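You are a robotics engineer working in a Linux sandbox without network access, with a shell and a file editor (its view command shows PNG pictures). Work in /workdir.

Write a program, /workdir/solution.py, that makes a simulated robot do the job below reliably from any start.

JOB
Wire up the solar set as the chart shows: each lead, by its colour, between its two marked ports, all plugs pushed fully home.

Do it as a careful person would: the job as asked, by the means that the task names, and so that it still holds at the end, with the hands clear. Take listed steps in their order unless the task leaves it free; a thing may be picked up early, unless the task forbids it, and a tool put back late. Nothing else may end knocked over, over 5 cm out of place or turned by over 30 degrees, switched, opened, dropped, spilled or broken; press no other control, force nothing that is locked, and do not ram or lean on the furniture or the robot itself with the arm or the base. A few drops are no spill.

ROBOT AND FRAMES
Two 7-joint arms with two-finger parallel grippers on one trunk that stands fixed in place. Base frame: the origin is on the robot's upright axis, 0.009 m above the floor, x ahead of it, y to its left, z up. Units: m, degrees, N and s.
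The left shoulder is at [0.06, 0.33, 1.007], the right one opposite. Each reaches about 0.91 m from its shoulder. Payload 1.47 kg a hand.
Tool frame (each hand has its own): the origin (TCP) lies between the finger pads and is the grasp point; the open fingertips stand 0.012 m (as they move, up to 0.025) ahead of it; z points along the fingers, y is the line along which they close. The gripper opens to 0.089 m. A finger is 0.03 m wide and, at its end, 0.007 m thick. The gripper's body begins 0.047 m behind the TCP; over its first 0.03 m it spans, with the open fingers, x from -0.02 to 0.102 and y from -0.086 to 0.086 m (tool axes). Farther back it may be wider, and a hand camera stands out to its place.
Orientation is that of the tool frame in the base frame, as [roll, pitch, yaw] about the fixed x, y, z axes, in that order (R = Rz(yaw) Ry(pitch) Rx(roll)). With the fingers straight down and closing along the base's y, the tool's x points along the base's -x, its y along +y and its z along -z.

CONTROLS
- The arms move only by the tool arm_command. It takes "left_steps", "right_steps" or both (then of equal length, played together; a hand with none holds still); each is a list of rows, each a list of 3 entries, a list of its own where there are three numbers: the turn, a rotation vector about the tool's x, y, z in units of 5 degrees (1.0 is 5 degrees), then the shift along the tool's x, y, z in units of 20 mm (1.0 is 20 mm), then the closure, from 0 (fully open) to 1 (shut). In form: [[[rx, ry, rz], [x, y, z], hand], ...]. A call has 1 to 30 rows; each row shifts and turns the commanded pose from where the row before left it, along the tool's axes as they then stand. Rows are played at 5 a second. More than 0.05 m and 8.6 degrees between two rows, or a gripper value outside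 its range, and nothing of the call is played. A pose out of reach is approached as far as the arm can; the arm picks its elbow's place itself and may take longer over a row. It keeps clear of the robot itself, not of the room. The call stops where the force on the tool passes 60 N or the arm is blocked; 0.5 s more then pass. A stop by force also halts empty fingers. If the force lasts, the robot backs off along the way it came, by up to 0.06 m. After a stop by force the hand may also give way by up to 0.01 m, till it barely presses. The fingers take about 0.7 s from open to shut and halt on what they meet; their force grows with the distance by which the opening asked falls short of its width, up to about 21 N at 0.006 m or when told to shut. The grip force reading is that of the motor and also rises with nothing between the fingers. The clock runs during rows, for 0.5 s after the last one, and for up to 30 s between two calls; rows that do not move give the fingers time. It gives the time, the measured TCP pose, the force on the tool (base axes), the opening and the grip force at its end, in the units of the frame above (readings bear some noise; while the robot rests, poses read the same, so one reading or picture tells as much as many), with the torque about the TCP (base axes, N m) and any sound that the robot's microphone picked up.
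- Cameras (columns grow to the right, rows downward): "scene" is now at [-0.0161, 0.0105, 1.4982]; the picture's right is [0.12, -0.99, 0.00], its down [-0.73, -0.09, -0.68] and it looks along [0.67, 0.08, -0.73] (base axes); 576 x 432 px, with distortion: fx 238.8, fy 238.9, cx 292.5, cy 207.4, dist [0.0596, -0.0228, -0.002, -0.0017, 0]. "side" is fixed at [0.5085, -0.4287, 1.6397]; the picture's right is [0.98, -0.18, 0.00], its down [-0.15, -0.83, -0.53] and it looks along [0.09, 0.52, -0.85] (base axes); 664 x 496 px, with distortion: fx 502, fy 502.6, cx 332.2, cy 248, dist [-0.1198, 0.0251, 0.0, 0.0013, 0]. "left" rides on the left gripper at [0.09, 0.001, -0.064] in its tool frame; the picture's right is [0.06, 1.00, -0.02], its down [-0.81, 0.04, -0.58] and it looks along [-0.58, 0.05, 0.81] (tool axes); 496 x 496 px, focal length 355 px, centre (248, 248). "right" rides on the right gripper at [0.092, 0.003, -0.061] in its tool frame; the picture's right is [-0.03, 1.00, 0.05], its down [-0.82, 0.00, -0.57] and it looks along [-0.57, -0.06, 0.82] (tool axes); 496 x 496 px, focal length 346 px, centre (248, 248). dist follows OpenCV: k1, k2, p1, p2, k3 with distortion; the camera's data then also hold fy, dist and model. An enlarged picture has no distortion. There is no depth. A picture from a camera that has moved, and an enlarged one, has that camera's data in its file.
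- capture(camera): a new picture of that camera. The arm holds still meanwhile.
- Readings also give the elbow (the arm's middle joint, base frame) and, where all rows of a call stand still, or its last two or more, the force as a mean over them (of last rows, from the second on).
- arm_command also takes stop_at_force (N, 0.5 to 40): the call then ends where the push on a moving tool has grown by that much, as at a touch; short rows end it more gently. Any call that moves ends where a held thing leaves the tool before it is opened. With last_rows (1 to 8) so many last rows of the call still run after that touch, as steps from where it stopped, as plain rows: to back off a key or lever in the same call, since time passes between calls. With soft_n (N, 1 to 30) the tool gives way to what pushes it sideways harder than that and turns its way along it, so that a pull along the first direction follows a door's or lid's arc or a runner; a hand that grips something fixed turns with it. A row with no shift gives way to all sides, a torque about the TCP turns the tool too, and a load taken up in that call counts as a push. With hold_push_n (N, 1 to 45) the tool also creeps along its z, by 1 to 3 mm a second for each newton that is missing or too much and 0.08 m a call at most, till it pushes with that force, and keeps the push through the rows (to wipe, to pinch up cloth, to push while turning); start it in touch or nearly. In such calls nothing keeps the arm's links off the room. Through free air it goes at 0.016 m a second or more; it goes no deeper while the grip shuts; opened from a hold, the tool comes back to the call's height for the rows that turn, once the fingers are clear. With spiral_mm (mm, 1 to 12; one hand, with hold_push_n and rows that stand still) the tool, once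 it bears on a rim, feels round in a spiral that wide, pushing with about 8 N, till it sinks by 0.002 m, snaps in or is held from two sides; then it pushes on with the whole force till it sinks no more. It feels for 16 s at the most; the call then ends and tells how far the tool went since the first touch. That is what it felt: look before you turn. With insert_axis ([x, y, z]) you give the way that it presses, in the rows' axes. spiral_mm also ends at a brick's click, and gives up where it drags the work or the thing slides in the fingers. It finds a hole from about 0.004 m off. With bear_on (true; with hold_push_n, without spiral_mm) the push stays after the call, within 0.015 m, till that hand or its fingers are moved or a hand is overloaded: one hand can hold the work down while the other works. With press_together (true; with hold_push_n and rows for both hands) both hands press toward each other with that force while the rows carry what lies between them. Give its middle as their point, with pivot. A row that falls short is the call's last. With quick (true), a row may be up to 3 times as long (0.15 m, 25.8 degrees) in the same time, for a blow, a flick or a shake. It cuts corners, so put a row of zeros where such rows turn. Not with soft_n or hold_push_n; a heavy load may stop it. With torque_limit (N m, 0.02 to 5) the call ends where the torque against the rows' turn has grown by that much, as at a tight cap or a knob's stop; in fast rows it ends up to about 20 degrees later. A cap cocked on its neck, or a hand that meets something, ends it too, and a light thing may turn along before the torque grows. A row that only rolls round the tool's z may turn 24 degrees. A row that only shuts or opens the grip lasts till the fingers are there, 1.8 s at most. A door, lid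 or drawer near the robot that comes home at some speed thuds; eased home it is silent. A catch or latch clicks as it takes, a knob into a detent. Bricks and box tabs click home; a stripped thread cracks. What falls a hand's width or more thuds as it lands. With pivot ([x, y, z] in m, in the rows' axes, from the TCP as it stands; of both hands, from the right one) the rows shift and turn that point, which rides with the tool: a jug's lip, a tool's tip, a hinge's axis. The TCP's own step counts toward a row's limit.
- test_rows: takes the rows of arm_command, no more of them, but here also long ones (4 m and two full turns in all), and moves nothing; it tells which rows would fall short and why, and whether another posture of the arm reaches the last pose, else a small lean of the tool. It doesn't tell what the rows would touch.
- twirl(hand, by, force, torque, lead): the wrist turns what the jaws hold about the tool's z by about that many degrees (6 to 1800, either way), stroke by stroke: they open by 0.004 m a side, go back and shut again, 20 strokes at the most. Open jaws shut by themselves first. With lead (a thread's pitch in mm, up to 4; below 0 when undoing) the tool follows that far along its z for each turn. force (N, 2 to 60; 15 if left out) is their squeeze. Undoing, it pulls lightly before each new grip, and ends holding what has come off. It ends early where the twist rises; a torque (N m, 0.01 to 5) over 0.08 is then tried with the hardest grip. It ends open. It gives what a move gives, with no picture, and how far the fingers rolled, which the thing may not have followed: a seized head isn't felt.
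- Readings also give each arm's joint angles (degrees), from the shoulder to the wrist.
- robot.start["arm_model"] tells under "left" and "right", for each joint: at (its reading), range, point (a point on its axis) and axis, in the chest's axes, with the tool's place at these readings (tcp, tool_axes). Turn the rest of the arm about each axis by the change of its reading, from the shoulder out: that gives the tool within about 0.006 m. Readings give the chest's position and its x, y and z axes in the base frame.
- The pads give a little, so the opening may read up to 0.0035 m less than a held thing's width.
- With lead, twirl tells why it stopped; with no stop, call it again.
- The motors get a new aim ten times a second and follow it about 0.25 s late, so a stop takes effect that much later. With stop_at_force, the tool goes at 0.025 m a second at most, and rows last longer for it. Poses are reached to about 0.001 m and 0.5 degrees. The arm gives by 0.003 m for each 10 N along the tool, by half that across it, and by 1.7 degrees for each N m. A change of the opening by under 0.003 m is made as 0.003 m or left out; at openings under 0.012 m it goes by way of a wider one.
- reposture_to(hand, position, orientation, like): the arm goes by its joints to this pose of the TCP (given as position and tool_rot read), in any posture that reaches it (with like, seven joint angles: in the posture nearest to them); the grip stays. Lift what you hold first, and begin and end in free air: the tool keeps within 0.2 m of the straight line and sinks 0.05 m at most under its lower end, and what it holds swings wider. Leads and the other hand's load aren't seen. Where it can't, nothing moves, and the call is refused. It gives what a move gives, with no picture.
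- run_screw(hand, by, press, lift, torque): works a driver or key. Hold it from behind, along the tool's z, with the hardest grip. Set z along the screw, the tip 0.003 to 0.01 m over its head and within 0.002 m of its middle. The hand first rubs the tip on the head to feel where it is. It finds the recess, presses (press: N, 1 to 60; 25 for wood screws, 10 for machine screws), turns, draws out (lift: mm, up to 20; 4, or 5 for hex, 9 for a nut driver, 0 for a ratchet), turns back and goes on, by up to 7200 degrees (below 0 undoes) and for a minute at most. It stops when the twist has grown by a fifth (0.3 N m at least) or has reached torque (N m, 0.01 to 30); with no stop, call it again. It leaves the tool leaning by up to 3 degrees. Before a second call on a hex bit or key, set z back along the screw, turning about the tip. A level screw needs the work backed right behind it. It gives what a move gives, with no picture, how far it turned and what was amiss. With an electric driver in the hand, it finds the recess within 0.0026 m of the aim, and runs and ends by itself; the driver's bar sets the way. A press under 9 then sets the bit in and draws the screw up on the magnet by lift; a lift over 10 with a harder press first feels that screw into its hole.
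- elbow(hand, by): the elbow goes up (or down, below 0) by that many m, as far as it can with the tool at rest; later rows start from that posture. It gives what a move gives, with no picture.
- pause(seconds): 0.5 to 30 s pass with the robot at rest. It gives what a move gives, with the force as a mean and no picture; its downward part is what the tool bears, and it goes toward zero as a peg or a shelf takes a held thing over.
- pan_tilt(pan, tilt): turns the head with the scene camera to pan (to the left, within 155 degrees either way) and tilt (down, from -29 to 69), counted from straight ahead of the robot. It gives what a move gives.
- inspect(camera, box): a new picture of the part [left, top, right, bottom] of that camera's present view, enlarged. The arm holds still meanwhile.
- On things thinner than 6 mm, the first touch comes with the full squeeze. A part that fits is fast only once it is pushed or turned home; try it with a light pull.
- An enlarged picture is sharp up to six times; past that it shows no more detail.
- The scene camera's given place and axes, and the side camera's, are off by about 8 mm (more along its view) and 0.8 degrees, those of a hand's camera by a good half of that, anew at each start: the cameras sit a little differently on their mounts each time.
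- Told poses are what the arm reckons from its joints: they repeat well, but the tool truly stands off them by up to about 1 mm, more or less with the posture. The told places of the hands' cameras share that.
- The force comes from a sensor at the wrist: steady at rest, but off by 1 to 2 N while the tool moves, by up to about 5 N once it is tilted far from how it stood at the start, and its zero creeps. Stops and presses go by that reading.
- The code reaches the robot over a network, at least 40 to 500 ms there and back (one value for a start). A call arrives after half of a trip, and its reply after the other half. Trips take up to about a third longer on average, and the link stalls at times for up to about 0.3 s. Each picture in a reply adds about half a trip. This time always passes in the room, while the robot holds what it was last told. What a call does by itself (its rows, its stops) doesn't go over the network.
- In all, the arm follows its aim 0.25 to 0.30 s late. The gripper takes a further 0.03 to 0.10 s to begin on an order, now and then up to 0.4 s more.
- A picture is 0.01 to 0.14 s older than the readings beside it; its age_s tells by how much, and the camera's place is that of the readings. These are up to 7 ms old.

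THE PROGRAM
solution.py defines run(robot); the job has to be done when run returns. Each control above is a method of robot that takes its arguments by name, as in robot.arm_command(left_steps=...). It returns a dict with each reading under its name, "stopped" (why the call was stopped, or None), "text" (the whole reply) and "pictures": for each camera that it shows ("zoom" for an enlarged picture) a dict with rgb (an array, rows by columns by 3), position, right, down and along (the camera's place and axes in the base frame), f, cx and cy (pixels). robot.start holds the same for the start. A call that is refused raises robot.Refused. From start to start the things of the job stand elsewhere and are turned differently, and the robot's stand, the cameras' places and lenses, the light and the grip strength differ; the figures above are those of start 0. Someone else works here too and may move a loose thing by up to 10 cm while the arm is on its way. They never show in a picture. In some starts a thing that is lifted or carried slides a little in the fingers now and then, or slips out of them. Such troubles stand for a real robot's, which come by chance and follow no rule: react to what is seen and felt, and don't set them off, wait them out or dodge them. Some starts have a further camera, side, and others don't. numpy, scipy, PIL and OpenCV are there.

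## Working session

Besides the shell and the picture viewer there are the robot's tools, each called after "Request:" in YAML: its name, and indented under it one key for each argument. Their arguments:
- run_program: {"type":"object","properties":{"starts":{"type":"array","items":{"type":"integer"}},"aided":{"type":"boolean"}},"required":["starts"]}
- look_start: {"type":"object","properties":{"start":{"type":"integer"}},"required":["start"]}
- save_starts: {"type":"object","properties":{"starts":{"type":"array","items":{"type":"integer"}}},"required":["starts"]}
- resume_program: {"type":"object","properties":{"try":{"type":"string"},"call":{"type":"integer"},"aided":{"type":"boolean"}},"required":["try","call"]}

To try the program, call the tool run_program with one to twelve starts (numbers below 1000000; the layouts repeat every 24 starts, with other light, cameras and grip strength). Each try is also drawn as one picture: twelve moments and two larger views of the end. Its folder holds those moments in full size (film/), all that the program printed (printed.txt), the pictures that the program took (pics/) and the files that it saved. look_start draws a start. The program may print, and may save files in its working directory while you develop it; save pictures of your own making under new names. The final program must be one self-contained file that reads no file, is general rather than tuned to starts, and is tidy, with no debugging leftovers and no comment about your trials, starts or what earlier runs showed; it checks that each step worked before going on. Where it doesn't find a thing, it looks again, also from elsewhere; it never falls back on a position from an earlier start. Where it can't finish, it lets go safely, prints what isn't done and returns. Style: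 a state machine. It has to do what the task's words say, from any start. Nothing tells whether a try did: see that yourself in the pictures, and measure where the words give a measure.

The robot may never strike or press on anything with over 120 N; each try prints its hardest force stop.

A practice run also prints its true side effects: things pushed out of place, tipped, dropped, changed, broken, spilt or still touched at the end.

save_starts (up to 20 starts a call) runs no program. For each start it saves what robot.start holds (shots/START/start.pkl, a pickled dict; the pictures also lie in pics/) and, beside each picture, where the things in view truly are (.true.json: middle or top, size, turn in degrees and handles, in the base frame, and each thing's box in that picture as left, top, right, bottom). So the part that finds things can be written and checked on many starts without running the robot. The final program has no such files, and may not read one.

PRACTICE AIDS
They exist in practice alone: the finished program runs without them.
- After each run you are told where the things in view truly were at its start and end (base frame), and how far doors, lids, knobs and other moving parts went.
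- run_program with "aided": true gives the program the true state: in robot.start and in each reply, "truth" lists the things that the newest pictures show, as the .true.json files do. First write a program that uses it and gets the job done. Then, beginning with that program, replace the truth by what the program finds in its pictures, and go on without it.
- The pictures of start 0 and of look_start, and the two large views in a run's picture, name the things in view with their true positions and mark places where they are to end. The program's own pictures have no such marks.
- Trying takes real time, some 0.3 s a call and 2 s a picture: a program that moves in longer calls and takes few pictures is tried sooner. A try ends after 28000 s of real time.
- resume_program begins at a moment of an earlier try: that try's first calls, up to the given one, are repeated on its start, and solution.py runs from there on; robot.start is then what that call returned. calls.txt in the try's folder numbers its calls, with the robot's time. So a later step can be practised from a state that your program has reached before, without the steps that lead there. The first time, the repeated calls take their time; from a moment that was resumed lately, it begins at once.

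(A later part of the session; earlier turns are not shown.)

```bash
cd /workdir && sed -n 1,450p src/70_machine.py
```

```text
# ---------------------------------------------------------------- the state machine

MOST_ATTEMPTS = 20          # for one port, pulling its lead into the open included
MOST_LOOKS = 8              # for leads that the usual view of the table shows no way to take
USUAL_PUSH = 23.0           # N; a plug that takes more has most likely jammed
FIRM_PUSH = 30.0            # N, on a plug that is held by its sides and would slip under more
HARDEST_PUSH = 44.0         # N, with the toes behind its body
FLUSH = 0.65 * MM           # the most by which a plug that was home may seem to have come out again
# For each new grip on a plug, the tries: mm left of and over the port, and the most N with which to bear on its rim.
AIMS = [[(0, 0, 15), (0, -2, 13), (0, 2, 13), (2, 0, 13), (-2, 0, 13)],
        [(0, 0, 23), (0, -3.5, 20), (0, 3.5, 20), (0, -5.5, 20)],
        [(0, -2, 23), (0, 2, 23), (0, -4.5, 23), (0, -7, 20), (0, 0, 23)]]
EDGEWISE = 0.85             # of its width, under which a plug is held by its faces
CORNERWISE = 1.1            # and over which it is held by two corners
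CAUGHT = 3.5 * MM           # a tip that has got this deep stays in its port
# The leans, in degrees of pitch and roll, for a flat plug that jams in a port's mouth and for any that jams deeper in.
ROLLS = [(0, 9), (0, -9), (0, 0)]
PITCHES = [(8, 0), (13, 0), (0, 0)]


@dataclass(eq=False)
class Errand:
    """The plug that is being dealt with."""
    port: Port
    grip: Grip
    plug: Plug = None
    hold: np.ndarray = None      # where the fingers are to take hold
    dragged: str = ''            # for a drag: the colour of the lead that is to be moved
    drag: tuple = None           # and the shift and turn that it is to get
    haul: list = None            # for a lead that hangs from the table: the hand's way along it
    shoulder: np.ndarray = None  # of a held plug: the middle of its body's front, in tool axes
    skew: float = 0.0            # and by how many degrees it sits turned between the fingers
    socket: np.ndarray = None    # where the held plug is to meet its port
    missed: bool = False         # its tip has met the rim
    snapped: bool = False        # it has been heard to snap home
    gap: float = 0.0             # between the body of a plug in its port and the device's face
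    presses: int = 0             # that the plug has got from behind

    @property
    def arm(self):
        return self.grip.arm

    @property
    def askew(self):
        return abs(self.skew) > 4 or abs(self.shoulder[1]) > 4 * MM


class Wiring:
    """Each state is a method that does one step, checks it and returns the next state."""

    def __init__(self, robot):
        self.bench = Bench(robot)
        self.errand = None
        self.view = None
        self.loose = {}          # for each colour, its plugs that lie on the table
        self.cords = {}          # and, once it is plugged in, its lead from there on
        self.failures = []       # errands that went wrong
        self.crowded = set()     # ports whose plugs have had no room for the fingers since a lead was last moved
        self.sought = set()      # ports whose plugs have been looked for since the last view of the table
        self.to_check = []       # ports whose plugs are to be looked at next
        self.checked = set()     # ports that have been looked at since a lead was last moved
        self.further_looks = 0
        self.dice = np.random.default_rng(0)

    def run(self):
        state = self.find_ports
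        while state:
            DBG.log('>>', state.__name__, self.errand and (str(self.errand.port), self.errand.arm.name) if state.__name__ in ('take_plug', 'drag_lead', 'haul_lead') else '')  # DBG
            try:
                state = state()
            except (Setback, ValueError, LookupError, self.bench.robot.Refused) as setback:
                DBG.log('SETBACK', setback, '' if isinstance(setback, Setback) else 'BUG ' + __import__('traceback').format_exc())  # DBG
                state = self.state_after(setback) if state != self.finish else None

    def state_after(self, setback):
        """A failed errand is wound up; a view of the table that makes no sense is taken anew."""
        if self.errand:
            return self.recover
        self.further_looks += 1
        if self.view and self.further_looks < MOST_LOOKS:
            return self.survey
        print(f'Giving up: {setback}.')
        return self.finish

    # ------------------------------------------------------------ looking and choosing

    def find_ports(self):
        self.bench.find_ports()
        return self.read_chart

    def read_chart(self):
        self.bench.read_chart()
        return self.measure_row

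    def measure_row(self):
        """Measures the outermost ports from close by, which also lines up the head's camera."""
        bench = self.bench
        by_place = sorted(bench.ports, key=lambda port: bench.left_of(port.point))
        for end in (by_place[:4], by_place[:-5:-1]):
            for port in end:
                pose = socket_pose(bench, port)
                with contextlib.suppress(Setback):
                    bench.measure(max(bench.arms, key=lambda arm: arm.kinematics.comfort(*pose)), port)
                    break
                DBG.log('SETBACK measure_row', port)  # DBG
        if not any(port.as_seen_by for port in bench.ports):
            raise Setback('no port could be measured')
        return self.survey

    def survey(self):
        self.errand = None
        DBG.snapshot(self)  # DBG
        return self.take_stock(self.bench.survey())

    def look_again(self):
        """Looks from a hand for a lead that the head has found no way to take."""
        bench = self.bench
        ports = [port for port in bench.ports if not port.filled]
        rounds, which = divmod(self.further_looks, len(ports))
        self.further_looks += 1
        left = np.clip(bench.left_of(ports[which].point) + (0, 0.15, -0.15)[rounds % 3], -0.3, 0.3)
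        with contextlib.suppress(Setback):
            return self.take_stock(bench.survey_by_hand(left))
        return self.survey

    def take_stock(self, view):
        """Finds the leads in a view of the table; a loose plug too many casts doubt on those that are plugged in."""
        self.view = view
        self.sought = set()
        for colour in COLOURS:
            plugs = view.plugs(colour)
            filled = [port for port in self.bench.ports if port.colour == colour and port.filled]
            self.loose[colour] = plugs[:2 - len(filled)]
            if sum(plug.score > 0.85 for plug in plugs) + len(filled) > 2:
                self.to_check += [port for port in filled if port not in self.checked.union(self.to_check)]
            if filled:
                self.cords[colour] = view.hanging_cord(colour, [port.point for port in filled], self.loose[colour])
        DBG.survey(self)  # DBG
        return self.next_check if self.to_check else self.choose

    def open_ports(self, colour):
        return [port for port in self.bench.ports if port.colour == colour and not port.filled]

    def partner(self, port):
        return next(other for other in self.bench.ports if other.colour == port.colour and other is not port)

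    def lead_ends(self, colour):
        """For each open port of a lead: the port, its plug, and the lead from that end on."""
        ports, plugs = self.open_ports(colour), self.loose[colour]
        if len(ports) < 2:
            cords = [self.cords[colour][::-1]] * len(ports)
        else:
            tips = [plug.point(BODY_LENGTH / 2) for plug in plugs]
            sure = all(plug.score > 0.75 for plug in plugs)
            cords = [self.view.cord(colour, *tips)] if sure else [self.view.cord(colour, tip) for tip in tips]
            cords = (cords + [cords[0][::-1]])[:2]
        ends = [(plug, cord) if plug else self.unseen_end(colour, cord)
                for plug, cord in itertools.zip_longest(plugs, cords) if plug or len(cord) > 4]
        if colour == 'black' and len(plugs) == 2:
            ports.sort(key=lambda port: PLUG_SIZES[port.kind][0])
            ends.sort(key=lambda end: end[0].width)
        else:
            ports.sort(key=lambda port: self.bench.left_of(port.point))
            ends.sort(key=lambda end: self.bench.left_of(end[0].middle))
        return [(port, *end) for port, end in zip(ports, ends)]

    def unseen_end(self, colour, cord):
        """The likely plug at the beginning of a cord, and the cord with what may hang over the table's edge."""
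        if self.bench.table_margin(cord[0]) < 0.015:
            cord = np.vstack([cord[0] + np.outer(np.arange(12, 0, -1) * CORD_STEP, unit(cord[0] - cord[4])), cord])
        return end_plug(colour, cord[::4]), cord

    def choose(self):
        """Saves a lead from sliding off the table, or frees a cornered plug, or else picks the easiest to plug in."""
        bench, errands, guesses = self.bench, [], {}
        for colour in COLOURS:
            ends = self.lead_ends(colour)
            in_peril = len(self.open_ports(colour)) == 2 and any(on_brink(bench, plug, cord) for _, plug, cord in ends)
            for port, plug, cord in (end for end in ends if end[0].attempts < MOST_ATTEMPTS):
                errands += self.edge_errands(port, plug, cord, in_peril) + self.hauling_errands(port, plug, cord)
                direct = self.plug_errands(port, plug, cord, in_peril)
                errands += direct or self.clearing_errands(port, plug)
                if not direct or self.linking_cost(port, plug):
                    errands += self.drag_errands(port, plug, cord)
                if plug.score < 0.75 and port not in self.sought and bench.table_margin(plug.middle) > 0.015:
                    guesses[port] = plug
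        DBG.log('choose', [(e.port.colour, e.port.label, e.arm.name[0], 'H' if e.haul else 'T' if not e.dragged else 'P' if e.plug else e.dragged[:3], round(float(e.grip.cost), 1)) for e in errands])  # DBG
        if errands:
            self.errand = min(errands, key=lambda errand: errand.grip.cost + 0.4 * errand.port.attempts)
            if self.errand.dragged and self.errand.port in guesses:
                self.errand.plug = guesses[self.errand.port]
                return self.seek_plug
            self.errand.port.attempts += 1
            self.checked.clear()
            return self.haul_lead if self.errand.haul else self.drag_lead if self.errand.dragged else self.measure_port
        hopeful = any(not port.filled and port.attempts < MOST_ATTEMPTS for port in bench.ports)
        if hopeful and self.further_looks < MOST_LOOKS:
            return self.look_again
        self.to_check = sorted((port for port in bench.ports if port.filled and port not in self.checked),
                               key=lambda port: (port.plugged_by.side, bench.left_of(port.point)))
        return self.next_check if self.to_check else self.finish

    def seek_plug(self):
        """Looks from close by at a plug that the head has not made out well, before its lead is moved."""
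        errand, colour = self.errand, self.errand.port.colour
        self.sought.add(errand.port)
        with contextlib.suppress(Setback):
            plug = self.look_at_plug(tool_axes(self.bench.heading, 35))[1]
            self.loose[colour] = [plug] + [other for other in self.loose[colour] if other is not errand.plug
                                           and level_distance(other.middle, plug.middle) > 0.012]
        DBG.log('sought', errand.port, len(self.loose[errand.port.colour]))  # DBG
        self.errand = None
        return self.choose

    def plug_errands(self, port, plug, cord, in_peril):
        """Ways to take a plug straight to its port; once that is done, its lead can no longer fall."""
        errands = []
        if not plug.score and self.bench.table_margin(plug.middle) < 0.015:
            return []
        for arm in self.bench.arms:
            failures = self.failures_at(port, arm, plug.middle)
            grip = failures < 2 and port not in self.crowded and plug_grip(self.bench, self.view, arm, plug, port)
            if grip:
                doubts = 2 * (failures + port.missed_by.count(arm)) + (not self.bench.sightings[arm])
                grip.cost += (-20 if in_peril else self.order_cost(port)) + self.aftermath(port, plug, cord) + doubts
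                grip.cost += self.linking_cost(port, plug)
                errands.append(Errand(port, grip, plug, plug.middle))
        return errands

    def failures_at(self, port, arm, place, dragged=''):
        return sum((errand.port, errand.arm, errand.dragged) == (port, arm, dragged)
                   and level_distance(errand.hold, place) < 0.02 for errand in self.failures)

    def spans(self, port, point):
        """Whether a point lies in the stretch of the row between the two ends of a port's lead."""
        low, high = sorted(self.bench.left_of(end.point) for end in (port, self.partner(port)))
        return low < self.bench.left_of(point) < high

    def inner_colours(self, port):
        return {other.colour for other in self.bench.ports if not other.filled and self.spans(port, other.point)}

    def order_cost(self, port):
        """Higher for a lead that will hang around others which are not yet done."""
        return 6 * len(self.inner_colours(port))

    def linking_cost(self, port, plug):
        """High for a short lead's plug that would be carried over another short lead, which draws both tight."""
        short = level_distance(port.point, self.partner(port).point) < SHORT_SPAN
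        return max(30 - 3 * port.attempts, 0) * (short and self.view.parted(plug.middle, port.point))

    def aftermath(self, port, plug, cord):
        """Higher for a move that shoves slack across the table, buries the other end, covers or rings other plugs."""
        bench, outward, partner = self.bench, -ahead(self.bench.heading), self.partner(port)
        far_end, cost = partner.point, -2.0       # a lead that is fast at one end only may spring off the table
        if not partner.filled and len(cord) > 30:
            links = cord[:14:-4]
            drawn = trailed(links, at_height(port.point + outward * 0.075 - links[-1], 0))
            before, after = (resting_cost(bench, self.view, end_plug(port.colour, line), partner)
                             for line in (links, drawn))
            slack = level_distance(plug.middle, cord[-1]) - level_distance(port.point + outward * 0.07, cord[-1])
            far_end, cost = drawn[0], 20 * max(slack - 0.05, 0) + 0.5 * np.clip(after - before, 0, 5)
        bow = 0.17 if partner.filled else 0.11
        corners = [port.point, port.point + outward * bow, far_end + outward * bow * partner.filled, far_end]
        t = np.linspace(0, 1, 40)[:, None]
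        curve = np.hstack([(1 - t) ** 3, 3 * t * (1 - t) ** 2, 3 * t ** 2 * (1 - t), t ** 3]) @ corners
        ringed = [other for other in self.other_plugs(port.colour, *self.inner_colours(port))
                  if partner.filled and self.spans(port, other.middle) and bench.out_of(other.middle) < 0.14]
        return cost + 3.5 * hindrance(curve, self.other_plugs(port.colour)) + 5 * bool(ringed)

    def other_plugs(self, *colours):
        return [plug for colour in COLOURS if colour not in colours for plug in self.loose[colour]]

    def chance(self, port):
        """A random cost that grows with the attempts, so that what has not helped is not done over and over."""
        return self.dice.random() * 0.2 * port.attempts

    def drag_errands(self, port, plug, cord):
        """Ways to take hold of a lead near a plug that cannot be taken where it lies, and to move it."""
        bench, partner, chance = self.bench, self.partner(port), functools.partial(self.chance, port)
        holds = [(cord[:i + 1], heading_of(cord[i - 2] - cord[i + 2]), CORD_WIDTH)
                 for i in range(9 if plug.score else 3, len(cord) - 8, 2) if cord[i, 2] < bench.table + 0.015]
        if len(cord) > 8:
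            body = plug.point(np.array([BODY_LENGTH / 2, -2 * MM]))
            holds.insert(0, (body, plug.heading, PLUG_SIZES[port.kind][0]))
        grips = []
        for tail, heading, thickness in holds:
            if len(tail) > 44 and len(grips) > 2:
                break
            grip = drag_grip(bench, self.view, bench.arms, port.colour, tail[-1], heading, thickness)
            if grip:
                grip.cost += 1.2 + len(tail) / 12 + chance()
                grip.cost += 2 * self.failures_at(port, grip.arm, tail[-1], port.colour)
                grips.append((grip, tail))
        cornered = bench.table_margin(plug.middle) < 0 or plug.score and not any(
            plug_grip(bench, self.view, arm, plug, port) for arm in bench.arms)
        errands = []
        for grip, tail in sorted(grips, key=lambda option: option[0].cost)[:3]:
            cost, *drag = best_drag(bench, self.view, port, tail, cord[len(tail) + 1:],
                                    partner.point if partner.filled else None, self.other_plugs(port.colour), chance)
            if cornered and port.attempts < 5 and grip.crowd < CROWDED:
                grip.cost = (grip.cost + cost) / 5 - 3
            else:
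                grip.cost += cost + self.order_cost(port)
            if cost < np.inf:
                errands.append(Errand(port, grip, plug if len(tail) == 2 else None, tail[-1], port.colour, drag))
        return errands

    def clearing_errands(self, port, plug):
        """Ways to move other leads off a plug."""
        bench, chance, errands = self.bench, functools.partial(self.chance, port), []
        for colour in other_colours(port.colour):
            line = self.cords[colour] if len(self.open_ports(colour)) < 2 else self.view.cord(colour)
            if len(line) < 20 or hindrance(line, [plug]) < 1:
                continue
            options = [(cord_grip(bench, self.view, colour, line, i), i) for i in range(10, len(line) - 10, 2)
                       if level_distance(line[i], plug.middle) < 0.07]
            for grip, i in sorted((option for option in options if option[0]), key=lambda option: option[0].cost)[:5]:
                cost, *drag = best_clearing(bench, line, i, plug, self.other_plugs(colour, port.colour), chance)
                grip.cost += 5 + cost + 2 * self.failures_at(port, grip.arm, line[i], colour) + self.order_cost(port)
                if cost < np.inf:
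                    errands.append(Errand(port, grip, None, line[i], colour, drag))
        return errands

    def edge_errands(self, port, plug, cord, in_peril):
        """Ways to draw a loose lead in from the table's front edge, over which it would slide at the next nudge."""
        bench, errands = self.bench, []
        margins, half = bench.front_margin(cord), len(cord) // 2 + 1
        if self.partner(port).filled or len(cord) < 30 or margins[:half].min() > BRINK or port.attempts > 5:
            return []
        urgency = 8 if in_peril else 4 if np.sum(margins < BRINK) * CORD_STEP > 0.08 else 1 - self.order_cost(port)
        shift = ahead(bench.heading) * (0.045 if bench.table_margin(plug.middle) > -0.02 else 0.1)
        for i in (i for i in range(10, half) if 0.01 < margins[i] < 0.02):
            grip = cord_grip(bench, self.view, port.colour, cord, i)
            if grip:
                grip.cost += (2 * hindrance(cord[i - 10:i + 10] + shift, self.other_plugs(port.colour))
                              + 4 * self.failures_at(port, grip.arm, cord[i], port.colour) - urgency)
                errands.append(Errand(port, grip, None, cord[i], port.colour, (shift, 0.0)))
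        return errands

    def hauling_errands(self, port, plug, cord):
        """Ways to fetch the loose end of a lead that hangs down from the table."""
        bench, partner, errands = self.bench, self.partner(port), []
        if not partner.filled or plug.score or bench.table_margin(plug.middle) > 0:
            return []
        hanging = (level_distance(port.point, partner.point) + SPARE_LENGTH
                   - CORD_STEP * np.sum(bench.table_margin(cord) > 0))
        for arm in bench.arms:
            cost, way = hauling_way(bench, self.view, arm, port, partner.point, cord)
            if len(way) > 4:
                cost += self.failures_at(port, arm, way[0][0], port.colour) + self.chance(port) - 18 * hanging
                errands.append(Errand(port, Grip(arm, *way[0], 0.05, cost), None, way[0][0], port.colour, haul=way))
        return errands

    # ------------------------------------------------------------ handling a lead

    def lower_onto(self, grip, onward, highest):
        """Brings the open fingers down until they touch, `highest` over the table at most; gives that height."""
        bench, arm, way = self.bench, grip.arm, [(grip.position, grip.axes)] + onward
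        if not bench.fly(arm, grip.position + UP * 0.05, grip.axes, grip.opening, way):
            raise Setback(f'the {arm.name} arm cannot follow the way')
        if arm.move(grip.position + UP * 0.016, stop_at_force=5):
            arm.settle(arm.aim, 0.7 * MM)
            arm.move(arm.aim - UP * 0.022, stride=1.2 * MM, stop_at_force=3)
        touch = (arm.position + arm.axes @ HEEL)[2]
        DBG.log('touch', (touch - self.bench.table) * 1000, touch, arm.force, bool(arm.stopped))  # DBG
        if not arm.stopped or touch - bench.table > highest:
            raise Setback('the fingers did not come down on the table')
        rise = max(bench.table + CORD_WIDTH - touch, 0.5 * MM) + MM if grip.raised else 0.0
        arm.move(at_height(arm.aim, arm.position[2] + HEEL_GAP + rise))
        return touch

    def drag_lead(self):
        """Takes hold of a lead and moves it, so that a plug comes to lie in the open."""
        bench, errand, arm, colour = self.bench, self.errand, self.errand.arm, self.errand.dragged
        bench.see_to_camera(arm)
        hold = errand.hold
        axes = tool_axes(heading_of(errand.grip.axes[:, 0]), 35)
        if errand.plug:
            view, plug = self.look_at_plug(axes)
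            holds = [(plug.point(along * MM), plug.heading, max(plug.width, 0.011)) for along in (-4, 4, 10)]
        else:
            view = bench.look_down(arm, colour, hold, axes)
            cord = view.cord(colour)
            miss = min((level_distance(point, hold) for point in cord), default=0)      # wide for a cord in the air
            doubt = 0.035 if self.failures_at(errand.port, arm, hold, colour) else np.clip(miss + 0.008, 0.014, 0.035)
            holds = [(cord[i], heading_of(cord[i - 2] - cord[i + 2]), CORD_WIDTH) for i in range(2, len(cord) - 2)
                     if level_distance(cord[i], hold) < doubt]
            DBG.near(self, view, [])  # DBG
        grips = [(drag_grip(bench, view, [arm], colour, *hold), *hold) for hold in holds]
        grips = [option for option in grips if option[0]]
        if not grips:
            raise Setback(f'the {colour} lead cannot be taken where it was seen')
        grip, point, heading, _ = min(grips, key=lambda option: option[0].cost + 10 * level_distance(option[1], hold))
        errand.grip = grip
        shift, turn = errand.drag
        skew = wrap(2 * (heading_of(grip.axes[:, 0]) - heading)) / 2
        for share in (1, 0.5, 0):       # of the turn, as far as the arm reaches
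            swing = Rotation.from_euler('z', share * np.clip(turn - skew, -55, 55), degrees=True).as_matrix()
            goal = point + shift + swing @ (grip.position - point) + UP * (3 * MM + CORD_WIDTH * grip.raised)
            axes = swing @ grip.axes
            if arm.kinematics.comfort(goal, axes) > 5 * MM:
                break
        while bench.clearance(goal, axes, grip.opening) < 8 * MM:
            goal -= ahead(bench.heading) * 5 * MM
        lift = UP * 0.014
        way = [(grip.position + lift, grip.axes), ((grip.position + goal) / 2 + lift, grip.axes), (goal + lift, axes)]
        DBG.log('drag', colour, bool(errand.plug), grip.raised, bench.in_row_measures(point), bench.in_row_measures(point + shift), 'turn %.0f skew %.0f tilt %.0f crowd %.0f' % (turn, skew, np.degrees(np.arccos(-grip.axes[2, 2])), grip.crowd))  # DBG
        self.lower_onto(grip, way, 9 * MM)
        arm.set_opening(0)
        DBG.log('drag width', arm.width, arm.force)  # DBG
        if arm.width < 0.8 * MM:
            raise Setback(f'the fingers missed the {colour} lead')
        arm.move(arm.aim + UP * 3 * MM)
        if not arm.follow(way, stop_at_force=7):
            self.slacken(arm)
            raise Setback(f'the {colour} lead did not come along')
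        near_plug = any(level_distance(plug.middle, point) < 0.07 for plug in self.loose[colour])
        if abs(turn) > 30 and near_plug and errand.port.attempts > 1 and self.partner(errand.port).filled:
            self.overbend(arm, np.sign(turn))
        arm.move(goal, axes, stop_at_force=3)
        return self.leave_lead

    def overbend(self, arm, side):
        """Turns a held plug well past the way it is to lie, and back, so that its cord keeps some of the bend."""
        bench, pivot, poses = self.bench, arm.aim + arm.aim_axes @ HEEL, [(arm.aim, arm.aim_axes)]
        for angle in range(15, 91, 15):
            swing = Rotation.from_euler('z', side * angle, degrees=True).as_matrix()
            pose = pivot + swing @ (arm.aim - pivot), swing @ arm.aim_axes
            if not (bench.clearance(*pose, 0.02) > 0.01 and bench.wrist_passes(arm, [pose])
                    and arm.can_follow(poses + [pose])):
                break
            poses.append(pose)
        DBG.log('overbend', len(poses) * 15 - 15)  # DBG
        arm.follow(poses, stop_at_force=7)
        arm.move(*poses[0], stop_at_force=10)

    def haul_lead(self):
        """Stands the open fingers astride a cord and moves them along the table, so that its hanging end comes up."""
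        errand, arm = self.errand, self.errand.arm
        self.lower_onto(errand.grip, errand.haul, 3 * MM)
        lift = UP * (arm.aim[2] - errand.grip.position[2] + 0.7 * MM)
        if not arm.follow([(position + lift, axes) for position, axes in errand.haul], 0.02, stop_at_force=6):
            self.slacken(arm)
            raise Setback(f'the {errand.port.colour} lead did not come along')
        return self.leave_lead

    def leave_lead(self):
        errand = self.errand
```

```bash
cd /workdir && sed -n 450,881p src/70_machine.py
```

```text
        errand = self.errand
        self.let_go(errand.arm, errand.grip.opening)
        self.crowded.clear()
        self.failures = [failure for failure in self.failures if failure.dragged or failure.port is not errand.port]
        self.failures.append(errand)    # should the lead spring back to this place, another way is better
        return self.survey

    def look_at_plug(self, axes):
        """A close view of the errand's plug, and the plug as it lies now."""
        arm, plug = self.errand.arm, self.errand.plug
        aside = tool_axes(heading_of(plug.middle - arm.kinematics.shoulder), 15)
        for pose in ((axes, 0.23), (aside, 0.32)):
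            view = self.bench.look_down(arm, plug.colour, plug.middle, *pose)
            near = [found for found in view.plugs(plug.colour) if level_distance(found.middle, plug.middle) < 0.03]
            DBG.near(self, view, near)  # DBG
            if near:
                return view, near[0]
        raise Setback(f'the {plug.colour} plug is no longer where it was seen')

    def let_go(self, arm, opening):
        """Opens the fingers, wider once they are over the cords, and draws them up, yielding to a cord that clings."""
        bench = self.bench
        arm.set_opening(opening)
        start, axes = arm.aim, arm.aim_axes
        for attempt in range(8):
            low = start + (UP - axes[:, 2] * (3 if attempt else 1)) * 0.015
            if bench.clearance(low, axes, opening) < min(bench.clearance(start, axes, opening), 3 * MM):
                low = start + UP * 0.025
            high = at_height(low - ahead(bench.heading) * 0.01 * (not attempt), max(low[2], bench.table + 0.14))
            if arm.move(low, axes, stop_at_force=8 + 2 * attempt):
                if not attempt and bench.clearance(low, axes, 0.06) > 5 * MM:
                    arm.set_opening(0.06)
                if arm.move(high, stop_at_force=8 + 2 * attempt):
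                    return
            self.slacken(arm)
            arm.set_opening(0.02 if arm.width > 0.03 else 0.035)
            start = at_height(arm.aim, start[2])

    def slacken(self, arm):
        """Goes a little way with the pull of a taut cord, or else toward the devices, where the cords are fast."""
        goal = arm.aim + unit(at_height(arm.force, 0) + 2 * ahead(self.bench.heading)) * 0.025
        if self.bench.clearance(goal, arm.aim_axes, 0.035) > 5 * MM:
            arm.move(goal, stop_at_force=15)

    # ------------------------------------------------------------ plugging in

    def measure_port(self):
        arm, port, partner = self.errand.arm, self.errand.port, self.partner(self.errand.port)
        if port.missed_by.count(arm) > 1:
            self.bench.sightings[arm].clear()
        self.bench.measure(arm, port)
        if partner.kind != port.kind and not partner.filled:    # the plug may turn out to be the one for that port
            with contextlib.suppress(Setback):
                self.bench.measure(arm, partner)
        return self.take_plug

    def carrying_way(self, grip, port):
        """From a grip up, out from the devices and over the other plugs to a stand before the port."""
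        stand = socket_pose(self.bench, port, 0.04, 0.02)
        start = grip.position - ahead(heading_of(grip.axes[:, 0])) * DRAW_BACK * grip.crossed
        lifted = at_height(start, stand[0][2])
        clear = lifted - ahead(self.bench.heading) * max(0.085 - self.bench.out_of(lifted), 0)
        return [(start + UP * HEEL_GAP, grip.axes), (lifted, grip.axes), (clear, grip.axes), stand]

    def take_plug(self):
        bench, errand, arm = self.bench, self.errand, self.errand.arm
        view, plug = self.look_at_plug(errand.grip.axes)
        errand.plug = plug
        grip = plug_grip(bench, view, arm, plug, errand.port)
        if not grip or grip.crowd > CROWDED:
            DBG.log('crowd', grip and grip.crowd)  # DBG
            if grip:
                self.crowded.add(errand.port)
                errand.port.attempts -= 1
                DBG.log('SETBACK no room')  # DBG
                return self.survey
            self.failures.append(errand)
            raise Setback(f'the {arm.name} hand cannot get at the {plug.colour} plug')
        errand.grip = grip
        way = self.carrying_way(grip, errand.port)
        table = self.lower_onto(grip, way + [socket_pose(bench, errand.port, -0.015)],
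                                (2.2 if len(bench.touches) > 1 else 4.5) * MM)
        error = self.seat_in_fingers(table)
        if grip.crossed:
            self.draw_back()
            if not (errand.port.springy or self.view.sheet.read(self.view.hanging, plug.middle)[0] > 0.5):
                errand.port.springy = True
                arm.set_opening(grip.opening)       # a plug that lay on a cord sinks level
                error = self.seat_in_fingers(table)
                errand.port.springy = False
        DBG.log('width', arm.width, plug.width, plug.length, plug.score, arm.force, grip.cost, grip.crowd, grip.crossed)  # DBG
        DBG.inhand(self, 'shut')  # DBG
        self.check_hold(error)
        bench.touches.append(table)
        bench.update_row()
        return self.carry_plug

    def draw_back(self):
        """Slides the plug between the fingers back from under another lead, or off it."""
        grip, arm = self.errand.grip, self.errand.arm
        goal = arm.aim - ahead(heading_of(grip.axes[:, 0])) * DRAW_BACK
        arm.move(arm.aim + UP * 1.5 * MM)
        if not arm.move(goal + UP * 1.5 * MM, stop_at_force=8):
            raise Setback(f'the {self.errand.port.colour} plug is caught')
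        arm.move(goal)

    def seat_in_fingers(self, table):
        """Grips the plug on the table, anew if need be; gives how much too far it sticks out of the fingers.

        If it wedges askew, the hand turns to it; where there is no room for that, a finger nudges it round."""
        errand, arm, opening = self.errand, self.errand.arm, self.errand.grip.opening
        error = self.shut_on_plug(table)
        for _ in range(3):
            if abs(error) < 2 * MM and not errand.askew:
                break
            heading, skew = heading_of(arm.aim_axes[:, 0]), errand.skew * errand.askew
            heel = arm.aim + arm.aim_axes @ HEEL + ahead(heading) * error
            for turn, nudge in ((skew, 0), (0, -1.3 * MM * skew), (0, 0)):
                axes = tool_axes(heading + turn, TILT)
                pose = heel + leftward(heading) * nudge - axes @ HEEL, axes
                if self.bench.clearance(*pose, opening) > 3 * MM and arm.kinematics.comfort(*pose) > 0:
                    break
            arm.set_opening(opening)
            arm.move(*pose, stride=2 * MM, twist=3.0, stop_at_force=10)
            error = self.shut_on_plug(table)
        return error

    def shut_on_plug(self, table):
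        """Shuts the fingers on the plug on the table; gives how much too far it sticks out of them."""
        errand, arm, partner = self.errand, self.errand.arm, self.partner(self.errand.port)
        arm.set_opening(0)
        if plug_kind(partner.colour, arm.width) != errand.port.kind and not partner.filled:
            errand.port = partner if arm in partner.as_seen_by else errand.port
        self.check_width()
        shoulder = arm.position + arm.axes @ HEEL + ahead(heading_of(arm.axes[:, 2])) * SHOULDER_LEAD
        width, height, _ = PLUG_SIZES[errand.port.kind]
        if errand.port.kind == 'round':
            height = max(height, arm.width - MM)
        elif arm.width > CORNERWISE * width:
            height *= 1.5
        errand.shoulder = arm.axes.T @ (at_height(shoulder, table + height / 2) - arm.position)
        return self.sight_shoulder()

    def sight_shoulder(self, most_ahead=0.015):
        """Looks by how much the held plug sticks out of the fingers farther than it should."""
        errand, arm = self.errand, self.errand.arm
        heading, guess = heading_of(arm.axes[:, 2]), arm.position + arm.axes @ errand.shoulder
        view = arm.camera.enlarge_about(guess, 0.025)
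        guess = arm.position + arm.axes @ errand.shoulder
        shoulder, errand.skew = held_shoulder(view, errand.port.colour, arm.width, guess, heading, most_ahead)
        errand.shoulder = arm.axes.T @ (shoulder - arm.position)
        DBG.log('hold', (shoulder - guess) @ ahead(heading) * 1000, arm.width, errand.shoulder[1] * -1000, errand.skew)  # DBG
        return (arm.axes @ (errand.shoulder - HEEL)) @ ahead(heading) - SHOULDER_LEAD

    def sight_slip(self):
        """Looks by how much the held plug has given way in the fingers under a push."""
        errand, before = self.errand, self.errand.shoulder
        self.sight_shoulder(most_ahead=1.5 * MM)
        return (errand.arm.axes @ (before - errand.shoulder)) @ ahead(self.bench.heading)

    def check_width(self):
        port, width = self.errand.port, self.errand.arm.width
        usual, height, _ = PLUG_SIZES[port.kind]
        most = 1.07 * np.hypot(usual, height) if self.errand.grip.crowd < 5 else 1.15 * usual
        mistaken = plug_kind(port.colour, width) != port.kind and not self.partner(port).filled
        if mistaken or not EDGEWISE * usual < width < most:
            DBG.log('bad width', width)  # DBG
            raise Setback(f'the fingers are not shut on the {port.colour} plug alone')

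    def check_hold(self, error=None):
        """The fingers have to hold the right plug alone, and it has to stand clear of their toes."""
        self.check_width()
        if not -3 * MM < (self.sight_shoulder() if error is None else error) < 4 * MM or self.errand.askew:
            raise Setback(f'the {self.errand.port.colour} plug does not sit well in the fingers')

    def carry_plug(self):
        errand, arm = self.errand, self.errand.arm
        arm.move(arm.aim + UP * 4 * MM)
        if not arm.follow(self.carrying_way(errand.grip, errand.port)[1:], stop_at_force=8):
            self.slacken(arm)
            raise Setback(f'the {errand.port.colour} plug did not come along')
        DBG.inhand(self, 'carried')  # DBG
        self.check_hold()
        return self.line_up

    def line_up(self):
        """Looks at the port from where the held plug was looked at, so that the camera's errors cancel."""
        errand, arm, heading = self.errand, self.errand.arm, self.bench.heading
        errand.socket = errand.port.place_for(arm)
        view = arm.camera.enlarge_about(errand.socket, 0.025)
        pixel = sight_port(view, errand.port, errand.socket, heading, 5 * MM)
        if pixel is not None:
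            aside = (view.on_plane(pixel, errand.socket, ahead(heading)) - errand.socket) @ leftward(heading)
            DBG.log('aside', errand.port.kind, aside * 1000, (view.on_plane(pixel, errand.socket, ahead(heading)) - errand.socket)[2] * 1000, errand.shoulder[1] * -1000)  # DBG
            errand.socket = errand.socket + leftward(heading) * aside * (abs(aside) < 4 * MM)
        else: DBG.log('aside', errand.port.kind, 'none')  # DBG
        arm.aim, arm.aim_axes = arm.position, arm.axes
        return self.push_plug

    def push_plug(self):
        """Pushes the held plug home; where its tip meets the rim, it tries again a little higher or lower."""
        bench, errand, arm, port = self.bench, self.errand, self.errand.arm, self.errand.port
        inward, axes, tip = ahead(bench.heading), tool_axes(bench.heading, TILT), PLUG_SIZES[port.kind][2]
        for left, up, most_on_rim in AIMS[len(port.missed_by) % len(AIMS)]:
            before = (errand.socket - axes @ errand.shoulder - inward * (tip + 3 * MM)
                      + (leftward(bench.heading) * left + UP * up) * MM)
            slack = arm.aim - arm.position
            way = [(at_height(before - inward * 3 * MM + slack, arm.aim[2]), axes), (before + slack, axes)]
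            errand.missed = True
            if not arm.follow(way, 0.006):
                break
            arm.settle(before, 0.3 * MM)
            depth = self.push_on(axes, most_on_rim)
            if MM < depth < CAUGHT and port.kind != 'round':
                depth = self.rock(depth, ROLLS)
            if CAUGHT < depth < tip:
                depth = self.rock(depth, PITCHES)
            DBG.log('pushed', (tip - depth) * 1000, arm.heard)  # DBG
            if not arm.heard_snap() and depth > CAUGHT and depth - self.sight_slip() < CAUGHT - MM:
                break
            if arm.heard_snap() or depth > CAUGHT:
                port.filled, port.plugged_by, port.plug_length = True, arm, errand.plug.length
                errand.missed = port.snapped = False
                self.crowded.clear()
                self.let_go(arm, arm.width + 0.01)
                DBG.inhand(self, 'left')  # DBG
                return self.check_plug
            arm.move(before - inward * 6 * MM, axes, stride=2 * MM)
            self.check_hold()
        raise Setback(f'the {port.colour} plug did not go into {port}')

    def push_on(self, axes, most_on_rim):
        """Pushes the held plug on from where it stands; gives how deep its tip has got into the port."""
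        errand, arm = self.errand, self.errand.arm
        inward, tip = ahead(self.bench.heading), PLUG_SIZES[errand.port.kind][2]

        def depth_at(position):
            return tip + (position + axes @ errand.shoulder - errand.socket) @ inward

        def enough(force, gain):
            depth = depth_at(arm.position)
            if depth < 2.3 * MM and gain < 0.4 * MM:
                return force > most_on_rim * (0.6 if depth < 0.2 * MM else 1)
            return force > USUAL_PUSH

        DBG.begin(errand.port, lambda p: tip - depth_at(p))  # DBG
        return depth_at(arm.push(inward, enough))

    def rock(self, depth, leans):
        """Leans a plug that has jammed part way in, pushing again at each lean; gives how deep it has got."""
        arm, mouth = self.errand.arm, self.errand.socket
        for pitch, roll in leans:
            if arm.heard_snap():
                break
            DBG.log('rock', pitch, roll, depth * 1000)  # DBG
            axes = tool_axes(self.bench.heading, TILT + pitch, roll)
            arm.move(mouth + axes @ arm.aim_axes.T @ (arm.aim - mouth), axes, twist=3.0, stop_at_force=15)
            depth = self.push_on(axes, 18)
        return depth

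    # ------------------------------------------------------------ seeing that the plugs are home

    def next_check(self):
        self.errand = None
        if not self.to_check:
            return self.survey
        port = self.to_check.pop()
        port.plugged_by.heard.clear()
        self.errand = Errand(port, Grip(port.plugged_by, *socket_pose(self.bench, port), 0.026))
        return self.check_plug

    def check_plug(self):
        """Looks from above how far the plug in a port stands off the device's face."""
        bench, errand, arm, port = self.bench, self.errand, self.errand.arm, self.errand.port
        self.checked.add(port)
        snapped = arm.heard_snap()
        port.home = port.home or snapped
        to_rear = -ahead(bench.heading) * port.plug_length
        view = bench.look_down(arm, port.colour, port.as_seen_by[arm] + to_rear, tool_axes(bench.heading, TILT))
        rear = Plug(port.colour, port.place_for(arm) + to_rear, bench.heading)
        DBG.near(self, view, [])  # DBG
        body = view.area([port.colour], rear.middle, rear.heading, range(-2, 14), range(-4, 5))
        gap = view.body_end(rear, -1, -3 * MM, 8 * MM)
        unmoved, errand.gap = errand.presses and abs(gap - errand.gap) < MM, gap
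        port.filled = snapped and body > 60 or not bench.shows_empty(arm, port)
        DBG.log('gap', port, port.filled, body, gap * 1000, snapped)  # DBG
        seen = port.filled and (body > 60 or port.colour == 'black')
        errand.snapped |= snapped
        port.snapped |= snapped
        if errand.snapped:      # what a press then leaves of the gap tells by how much the plug's length was misjudged
            widest = (0.5 if not errand.presses else 4 if unmoved else 2.5 if snapped else 1.2) * MM
        else:
            widest = 1.2 * MM if errand.presses > 1 else FLUSH
        port.home = seen and port.snapped and gap < widest
        if port.home and (errand.snapped or errand.presses > 1):
            port.plug_length += gap
        bench.update_row()
        if port.home or not port.filled:
            return self.next_check
        return self.press_plug if errand.presses < 3 else self.pull_plug

    def reach_around(self, position, axes):
        """Brings the open fingers down around a plug that is in its port, and shuts them."""
        arm, port = self.errand.arm, self.errand.port
        above = position + UP * 0.03
        for opening, force in ((0.026, 5), (0.04, 8)):
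            if self.bench.fly(arm, above, axes, opening, [(position, axes)]):
                if arm.move(position, stop_at_force=force):
                    break
                arm.move(above)
        else:
            raise Setback(f'the fingers cannot get at the plug in {port}')
        arm.settle(position)
        arm.set_opening(0)
        DBG.log('boot', arm.width, arm.force)  # DBG

    def press_plug(self):
        """Pushes a plug farther in: first by its body, rocking it if it jams, then with the toes behind its body."""
        errand, arm, port = self.errand, self.errand.arm, self.errand.port
        inward, axes = ahead(self.bench.heading), tool_axes(self.bench.heading, TILT)
        errand.socket = port.place_for(arm)
        shoulder = errand.socket - inward * errand.gap
        by_body = errand.presses < (1 if port.snapped else 2)
        if by_body:
            start = shoulder - inward * (SHOULDER_LEAD + 2 * MM) - UP * 0.012 - axes @ HEEL
        else:
            start = shoulder - inward * (port.plug_length + 2.5 * MM) - axes @ TOE
        errand.shoulder = axes.T @ (shoulder - start)
        self.reach_around(start, axes)
        if by_body and arm.width < 2 * MM:
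            port.filled = False
            raise Setback(f'there is no plug in {port}')
        DBG.begin(port, lambda p: errand.gap + (start - p) @ inward)  # DBG
        if arm.width > CORD_WIDTH:
            most, beyond = (FIRM_PUSH, errand.gap + 3 * MM) if by_body else (HARDEST_PUSH, errand.gap + 6 * MM)
            reached = arm.push(inward, lambda force, _: force > most or (arm.position - start) @ inward > beyond)
            if by_body and not errand.snapped and (reached - start) @ inward < errand.gap - 1.5 * MM:
                self.rock(0.0, PITCHES)
        DBG.log('pressed', (arm.position - start) * 1000, arm.heard)  # DBG
        self.let_go(arm, 0.026)
        errand.presses += 1
        self.checked -= {near for near in self.checked if near.home and level_distance(near.point, port.point) < 0.12}
        return self.check_plug

    def pull_plug(self):
        """Takes hold of a plug that will not go home, to lay it down and begin afresh."""
        port = self.errand.port
        if port.attempts < MOST_ATTEMPTS:
            self.reach_around(*socket_pose(self.bench, port, self.errand.gap))
            port.filled = False
            self.bench.update_row()
        raise Setback(f'the {port.colour} plug does not go home in {port}')

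    # ------------------------------------------------------------ setbacks and the end

    def lay_down(self, errand):
        """Puts what the fingers hold on the table; from the height of the ports, on a free spot close by."""
        bench, arm = self.bench, errand.arm
        heel, axes = arm.aim + arm.aim_axes @ HEEL, arm.aim_axes
        if heel[2] > bench.table + 0.025:
            heading = heading_of(axes[:, 0])
            spots = [bench.spot(bench.left_of(heel) + left, out)
                     for left in (0, 0.03, -0.03, 0.06, -0.06) for out in (0.06, 0.09, 0.12)]
            spot = min(spots, key=lambda spot: 8 * level_distance(spot, heel) + resting_cost(
                bench, self.view, Plug(errand.port.colour, spot + ahead(heading) * 0.012, heading), errand.port))
            arm.move(arm.aim - ahead(bench.heading) * max(0.06 - bench.out_of(heel), 0), stop_at_force=30)
            high = max(arm.aim[2], bench.table + 0.085)
            arm.follow([(at_height(arm.aim, high), axes), (at_height(spot - axes @ HEEL, high), axes)], stop_at_force=8)
        arm.move(at_height(arm.aim, bench.table - (axes @ HEEL)[2] + 2 * MM), stop_at_force=5)

    def spread_lead(self, errand):
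        """Carries a plug away from its lead's fast end, since it is a tight loop that twists a plug onto its edge."""
        bench, arm, partner = self.bench, errand.arm, self.partner(errand.port)
        side = np.sign(bench.left_of(errand.port.point) - bench.left_of(partner.point))
        heel = bench.spot(bench.left_of(errand.port.point) + side * self.dice.uniform(0.05, 0.09), 0.125, 0.02)
        axes = tool_axes(bench.heading + side * self.dice.uniform(70, 110), TILT)
        way = [(arm.aim + UP * 0.02, arm.aim_axes), (heel - axes @ HEEL, axes)]
        if partner.filled and min(bench.clearance(*pose, 0.025) for pose in arm.rows(way, 0.02, 10)[1]) > 0:
            DBG.log('spread')  # DBG
            if arm.can_follow(way) and not arm.follow(way, stop_at_force=5):
                self.slacken(arm)
            self.lay_down(errand)

    def tip_over(self, errand):
        """Rolls the hand about a flat plug that it holds on edge, so that the plug will fall onto its face."""
        bench, arm = self.bench, errand.arm
        pivot, poses = arm.aim + arm.aim_axes @ HEEL, []
        for angle in self.dice.permutation([55, -55]):
            roll = Rotation.from_rotvec(ahead(heading_of(arm.aim_axes[:, 0])) * angle, degrees=True).as_matrix()
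            position, axes = pivot + roll @ (arm.aim - pivot), roll @ arm.aim_axes
            position[2] = bench.table + 3 * MM - (hand_outline(0.025) @ axes[2]).min()
            poses.append((position, axes))
        for position, axes in poses:
            lifted = at_height(arm.aim, position[2] + 0.025)
            way = [(lifted, arm.aim_axes), (position + UP * 0.012, axes), (position, axes)]
            if bench.clearance(position, axes, 0.025) > 5 * MM and bench.wrist_passes(arm, way) and arm.can_follow(way):
                DBG.log('tip over', position)  # DBG
                arm.follow(way, stop_at_force=8)
                return

    def recover(self):
        """Lays down whatever the hand holds and takes the hand away."""
        errand, arm = self.errand, self.errand.arm
        self.errand = None
        if errand.hold is not None:
            self.failures.append(errand)
        if errand.missed:
            errand.port.missed_by.append(arm)
        if arm.closure == 1 and arm.width > MM:
            self.lay_down(errand)
            share = arm.width / PLUG_SIZES[errand.port.kind][0]
            if errand.plug and errand.port.kind != 'round' and arm.width > 7.5 * MM:
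                if not EDGEWISE < share < CORNERWISE:
                    self.spread_lead(errand)
                if share < EDGEWISE:
                    self.tip_over(errand)
        if arm.aim[2] < self.bench.table + 0.1:
            self.let_go(arm, max(arm.width + 0.01 * (arm.closure == 1), 0.02))
        return self.next_check

    def finish(self):
        """Tells what is left undone and takes both hands clear."""
        undone = [str(port) for port in self.bench.ports if not port.home]
        if undone or not self.bench.ports:
            print('Not done: no plug is home in', ', '.join(undone) or 'any port')
        for arm in self.bench.arms:
            self.bench.park(arm)
        DBG.end(self)  # DBG


def run(robot):
    Wiring(robot).run()
```

```bash
cd /workdir && grep -n "OUT" runs/063_start161/log.txt | grep ">>" | head -30; awk 'NR>=250 && NR<=400' runs/063_start161/log.txt | cut -c1-190
```

```text
238:[960] >> haul_lead ('SOLAR PANEL OUT', 'left')
248:[993] >> drag_lead ('SOLAR PANEL OUT', 'left')
258:[1035] >> take_plug ('SOLAR PANEL OUT', 'left')
269:[1073] >> take_plug ('SOLAR PANEL OUT', 'left')
304:[1236] >> take_plug ('SOLAR PANEL OUT', 'left')
324:[1316] >> take_plug ('SOLAR PANEL OUT', 'left')
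339:[1372] >> take_plug ('SOLAR PANEL OUT', 'left')
354:[1434] >> drag_lead ('SOLAR PANEL OUT', 'left')
364:[1472] >> take_plug ('SOLAR PANEL OUT', 'left')
371:[1486] >> drag_lead ('SOLAR PANEL OUT', 'left')
381:[1525] >> take_plug ('SOLAR PANEL OUT', 'left')
388:[1538] >> drag_lead ('SOLAR PANEL OUT', 'left')
398:[1574] >> take_plug ('SOLAR PANEL OUT', 'left')
405:[1589] >> drag_lead ('SOLAR PANEL OUT', 'left')
419:[1638] >> take_plug ('SOLAR PANEL OUT', 'left')
430:[1656] >> drag_lead ('SOLAR PANEL OUT', 'left')
441:[1697] >> take_plug ('SOLAR PANEL OUT', 'left')
452:[1721] >> drag_lead ('SOLAR PANEL OUT', 'left')
462:[1756] >> take_plug ('SOLAR PANEL OUT', 'left')
473:[1780] >> drag_lead ('SOLAR PANEL OUT', 'left')
483:[1818] >> take_plug ('SOLAR PANEL OUT', 'left')
494:[1842] >> drag_lead ('SOLAR PANEL OUT', 'left')
506:[1889] >> drag_lead ('SOLAR PANEL OUT', 'left')
516:[1921] >> drag_lead ('SOLAR PANEL OUT', 'left')
527:[1958] >> drag_lead ('SOLAR PANEL OUT', 'left')
535:[1974] >> drag_lead ('SOLAR PANEL OUT', 'left')
546:[2023] >> take_plug ('SOLAR PANEL OUT', 'left')
553:[2039] >> drag_lead ('SOLAR PANEL OUT', 'left')
[1011] touch 0.3518 0.7416 [-0.2  0.5  0.4] True
[1013] drag width 0.0029 [0.  0.  0.2]
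[1022] >> leave_lead 
[1030] >> survey 
[1035] pic 39
[1035] >> choose 
[1035] choose [('yellow', 'OUT', 'l', 'T', -0.9)]
[1035] >> measure_port 
[1035] >> take_plug ('SOLAR PANEL OUT', 'left')
[1056] touch 0.2122 0.7414 [-1.5  0.9 -0.6] True
[1058] bad width 0.0057
[1058] SETBACK the fingers are not shut on the yellow plug alone 
[1058] >> recover 
[1067] >> next_check 
[1067] >> survey 
[1073] pic 41
[1073] >> choose 
[1073] choose [('yellow', 'OUT', 'l', 'T', 0.4)]
[1073] >> measure_port 
[1073] >> take_plug ('SOLAR PANEL OUT', 'left')
[1093] touch 0.1246 0.7413 [-1.   0.9 -0.3] True
[1096] hold 10.65 0.0127 3.0501 6
[1102] hold 9.9 0.0127 3.2508 6
[1107] hold 9.0 0.0169 -1.5506 -10
[1113] hold -1.8 0.0125 0.45 0
[1113] width 0.0125 0.0137 0.028 1.0 [-1.4  0.8 -1.1] 0.0 0.0 False
[1113] >> carry_plug 
[1123] hold 0.3 0.0127 0.7489 0
[1123] >> line_up 
[1123] aside round -0.06 0.9 0.7489
[1123] >> push_plug 
[1138] push [-23.2   1.1   7. ] []
[1139] rock 8 0 6.1212
[1148] push [-26.6   0.5   0.9] []
[1149] rock 13 0 6.8673
[1156] push [-25.4   1.7   2. ] []
[1158] rock 0 0 7.5134
[1167] push [-26.8   0.5   1.4] []
[1169] pushed 1.2861 []
[1170] hold -1.35 0.0125 0.8982 0
[1178] >> check_plug 
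[1190] gap SOLAR PANEL OUT True 144.0 2.6798 False
[1190] >> press_plug 
[1199] boot 0.0133 [-2.8  2.3  1. ]
[1210] push [-27.7   0.2  -2.5] []
[1212] pressed [ 7.4157 -1.0428 -0.0998] []
[1220] >> check_plug 
[1228] gap SOLAR PANEL OUT False 47.0 7.7076 False
[1228] >> next_check 
[1228] >> survey 
[1236] pic 45
[1236] >> choose 
[1236] choose [('yellow', 'OUT', 'l', 'T', -2.0)]
[1236] >> measure_port 
[1236] >> take_plug ('SOLAR PANEL OUT', 'left')
[1252] touch 0.3625 0.7416 [-0.1  0.   1.1] True
[1256] hold 1.5 0.0127 -3.1846 20
[1261] hold 0.9 0.0133 -3.1882 10
[1267] hold 1.95 0.0133 -0.5273 -2
[1275] hold 2.4 0.0127 -0.3401 0
[1280] hold 2.25 0.0127 -0.6389 0
[1286] hold 2.25 0.0133 -0.9 -2
[1291] hold 1.65 0.0133 -1.1614 -2
[1291] width 0.0133 0.0136 0.0273 0.9167 [-0.1  0.2 -0.4] 2.7 24.0 True
[1291] >> carry_plug 
[1298] hold 3.0 0.0133 -3.7062 24
[1298] SETBACK the yellow plug does not sit well in the fingers 
[1298] >> recover 
[1311] >> next_check 
[1311] >> survey 
[1316] pic 47
[1316] >> choose 
[1316] choose [('yellow', 'OUT', 'l', 'T', -2.0)]
[1316] >> measure_port 
[1316] >> take_plug ('SOLAR PANEL OUT', 'left')
[1334] touch 0.2878 0.7416 [-0.3  0.4  0.2] True
[1337] hold 4.5 0.0125 -2.0789 24
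[1344] hold 0.75 0.0127 0.6376 0
[1344] width 0.0127 0.0139 0.0274 0.9583 [-0.7  0.5 -0.1] 0.5 0.0 False
[1344] >> carry_plug 
[1352] hold -0.75 0.0127 6.3407 24
[1352] SETBACK the yellow plug does not sit well in the fingers 
[1352] >> recover 
[1365] >> next_check 
[1365] >> survey 
[1372] pic 49
[1372] >> choose 
[1372] choose [('yellow', 'OUT', 'l', 'T', 0.0)]
[1372] >> measure_port 
[1372] >> take_plug ('SOLAR PANEL OUT', 'left')
[1391] touch 0.325 0.7417 [0.  0.6 0.5] True
[1394] hold 4.65 0.0127 -1.9074 24
[1401] hold 0.0 0.0125 0.6761 6
[1406] hold 1.2 0.0127 0.9373 4
[1406] width 0.0127 0.0135 0.0271 0.951 [-0.5  0.3  2. ] 0.95 9.0 False
[1406] >> carry_plug 
[1414] hold 0.6 0.0127 1.5363 16
[1414] SETBACK the yellow plug does not sit well in the fingers 
[1414] >> recover 
[1428] >> next_check 
[1428] >> survey 
[1434] pic 51
[1434] >> choose 
[1434] choose [('yellow', 'OUT', 'l', 'P', 2.8), ('yellow', 'OUT', 'l', 'yel', 11.4), ('yellow', 'OUT', 'l', 'yel', 12.1)]
[1434] >> drag_lead ('SOLAR PANEL OUT', 'left')
[1443] drag yellow True False [0.3452 0.0545 0.006 ] [0.3452 0.0757 0.006 ] turn 0 skew 0 tilt 40 crowd 0
[1452] touch 3.7507 0.7451 [0.  0.2 1.4] True
[1454] drag width 0.0127 [0.2 0.3 2.5]
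[1459] >> leave_lead 
[1467] >> survey 
[1472] pic 53
[1472] >> choose 
[1472] choose [('yellow', 'OUT', 'l', 'T', -2.0)]
[1472] >> measure_port 
[1472] >> take_plug ('SOLAR PANEL OUT', 'left')
[1480] crowd 27.0
[1480] SETBACK no room
[1480] >> survey 
[1486] pic 55
[1486] >> choose 
[1486] choose [('yellow', 'OUT', 'l', 'P', 2.5), ('yellow', 'OUT', 'l', 'yel', 12.3), ('yellow', 'OUT', 'l', 'yel', 8.5)]
[1486] >> drag_lead ('SOLAR PANEL OUT', 'left')
[1494] drag yellow True False [0.3515 0.0773 0.006 ] [0.3815 0.0535 0.006 ] turn 0 skew 0 tilt 20 crowd 0
[1505] touch 7.7465 0.7491 [0.3 0.3 1.3] True
[1508] drag width 0.0127 [ 1.3 -0.9  2.7]
[1512] >> leave_lead 
[1520] >> survey 
[1525] pic 57
[1525] >> choose 
[1525] choose [('yellow', 'OUT', 'l', 'T', -2.0)]
[1525] >> measure_port 
[1525] >> take_plug ('SOLAR PANEL OUT', 'left')
[1533] crowd 33.0
[1533] SETBACK no room
[1533] >> survey 
[1538] pic 59
[1538] >> choose 
[1538] choose [('yellow', 'OUT', 'l', 'P', 3.8), ('yellow', 'OUT', 'l', 'yel', 14.3), ('yellow', 'OUT', 'l', 'yel', 15.8)]
[1538] >> drag_lead ('SOLAR PANEL OUT', 'left')
[1546] drag yellow True False [0.3694 0.0619 0.006 ] [0.3694 0.0929 0.006 ] turn 0 skew 0 tilt 20 crowd 0
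[1554] touch 7.2176 0.7486 [0.3 0.  1.9] True
[1557] drag width 0.0127 [ 0.4 -0.1  2.4]
[1561] >> leave_lead 
[1569] >> survey 
[1574] pic 61
[1574] >> choose 
[1574] choose [('yellow', 'OUT', 'l', 'T', -2.0)]
[1574] >> measure_port 
[1574] >> take_plug ('SOLAR PANEL OUT', 'left')
[1584] crowd 77.0
[1584] SETBACK no room
```

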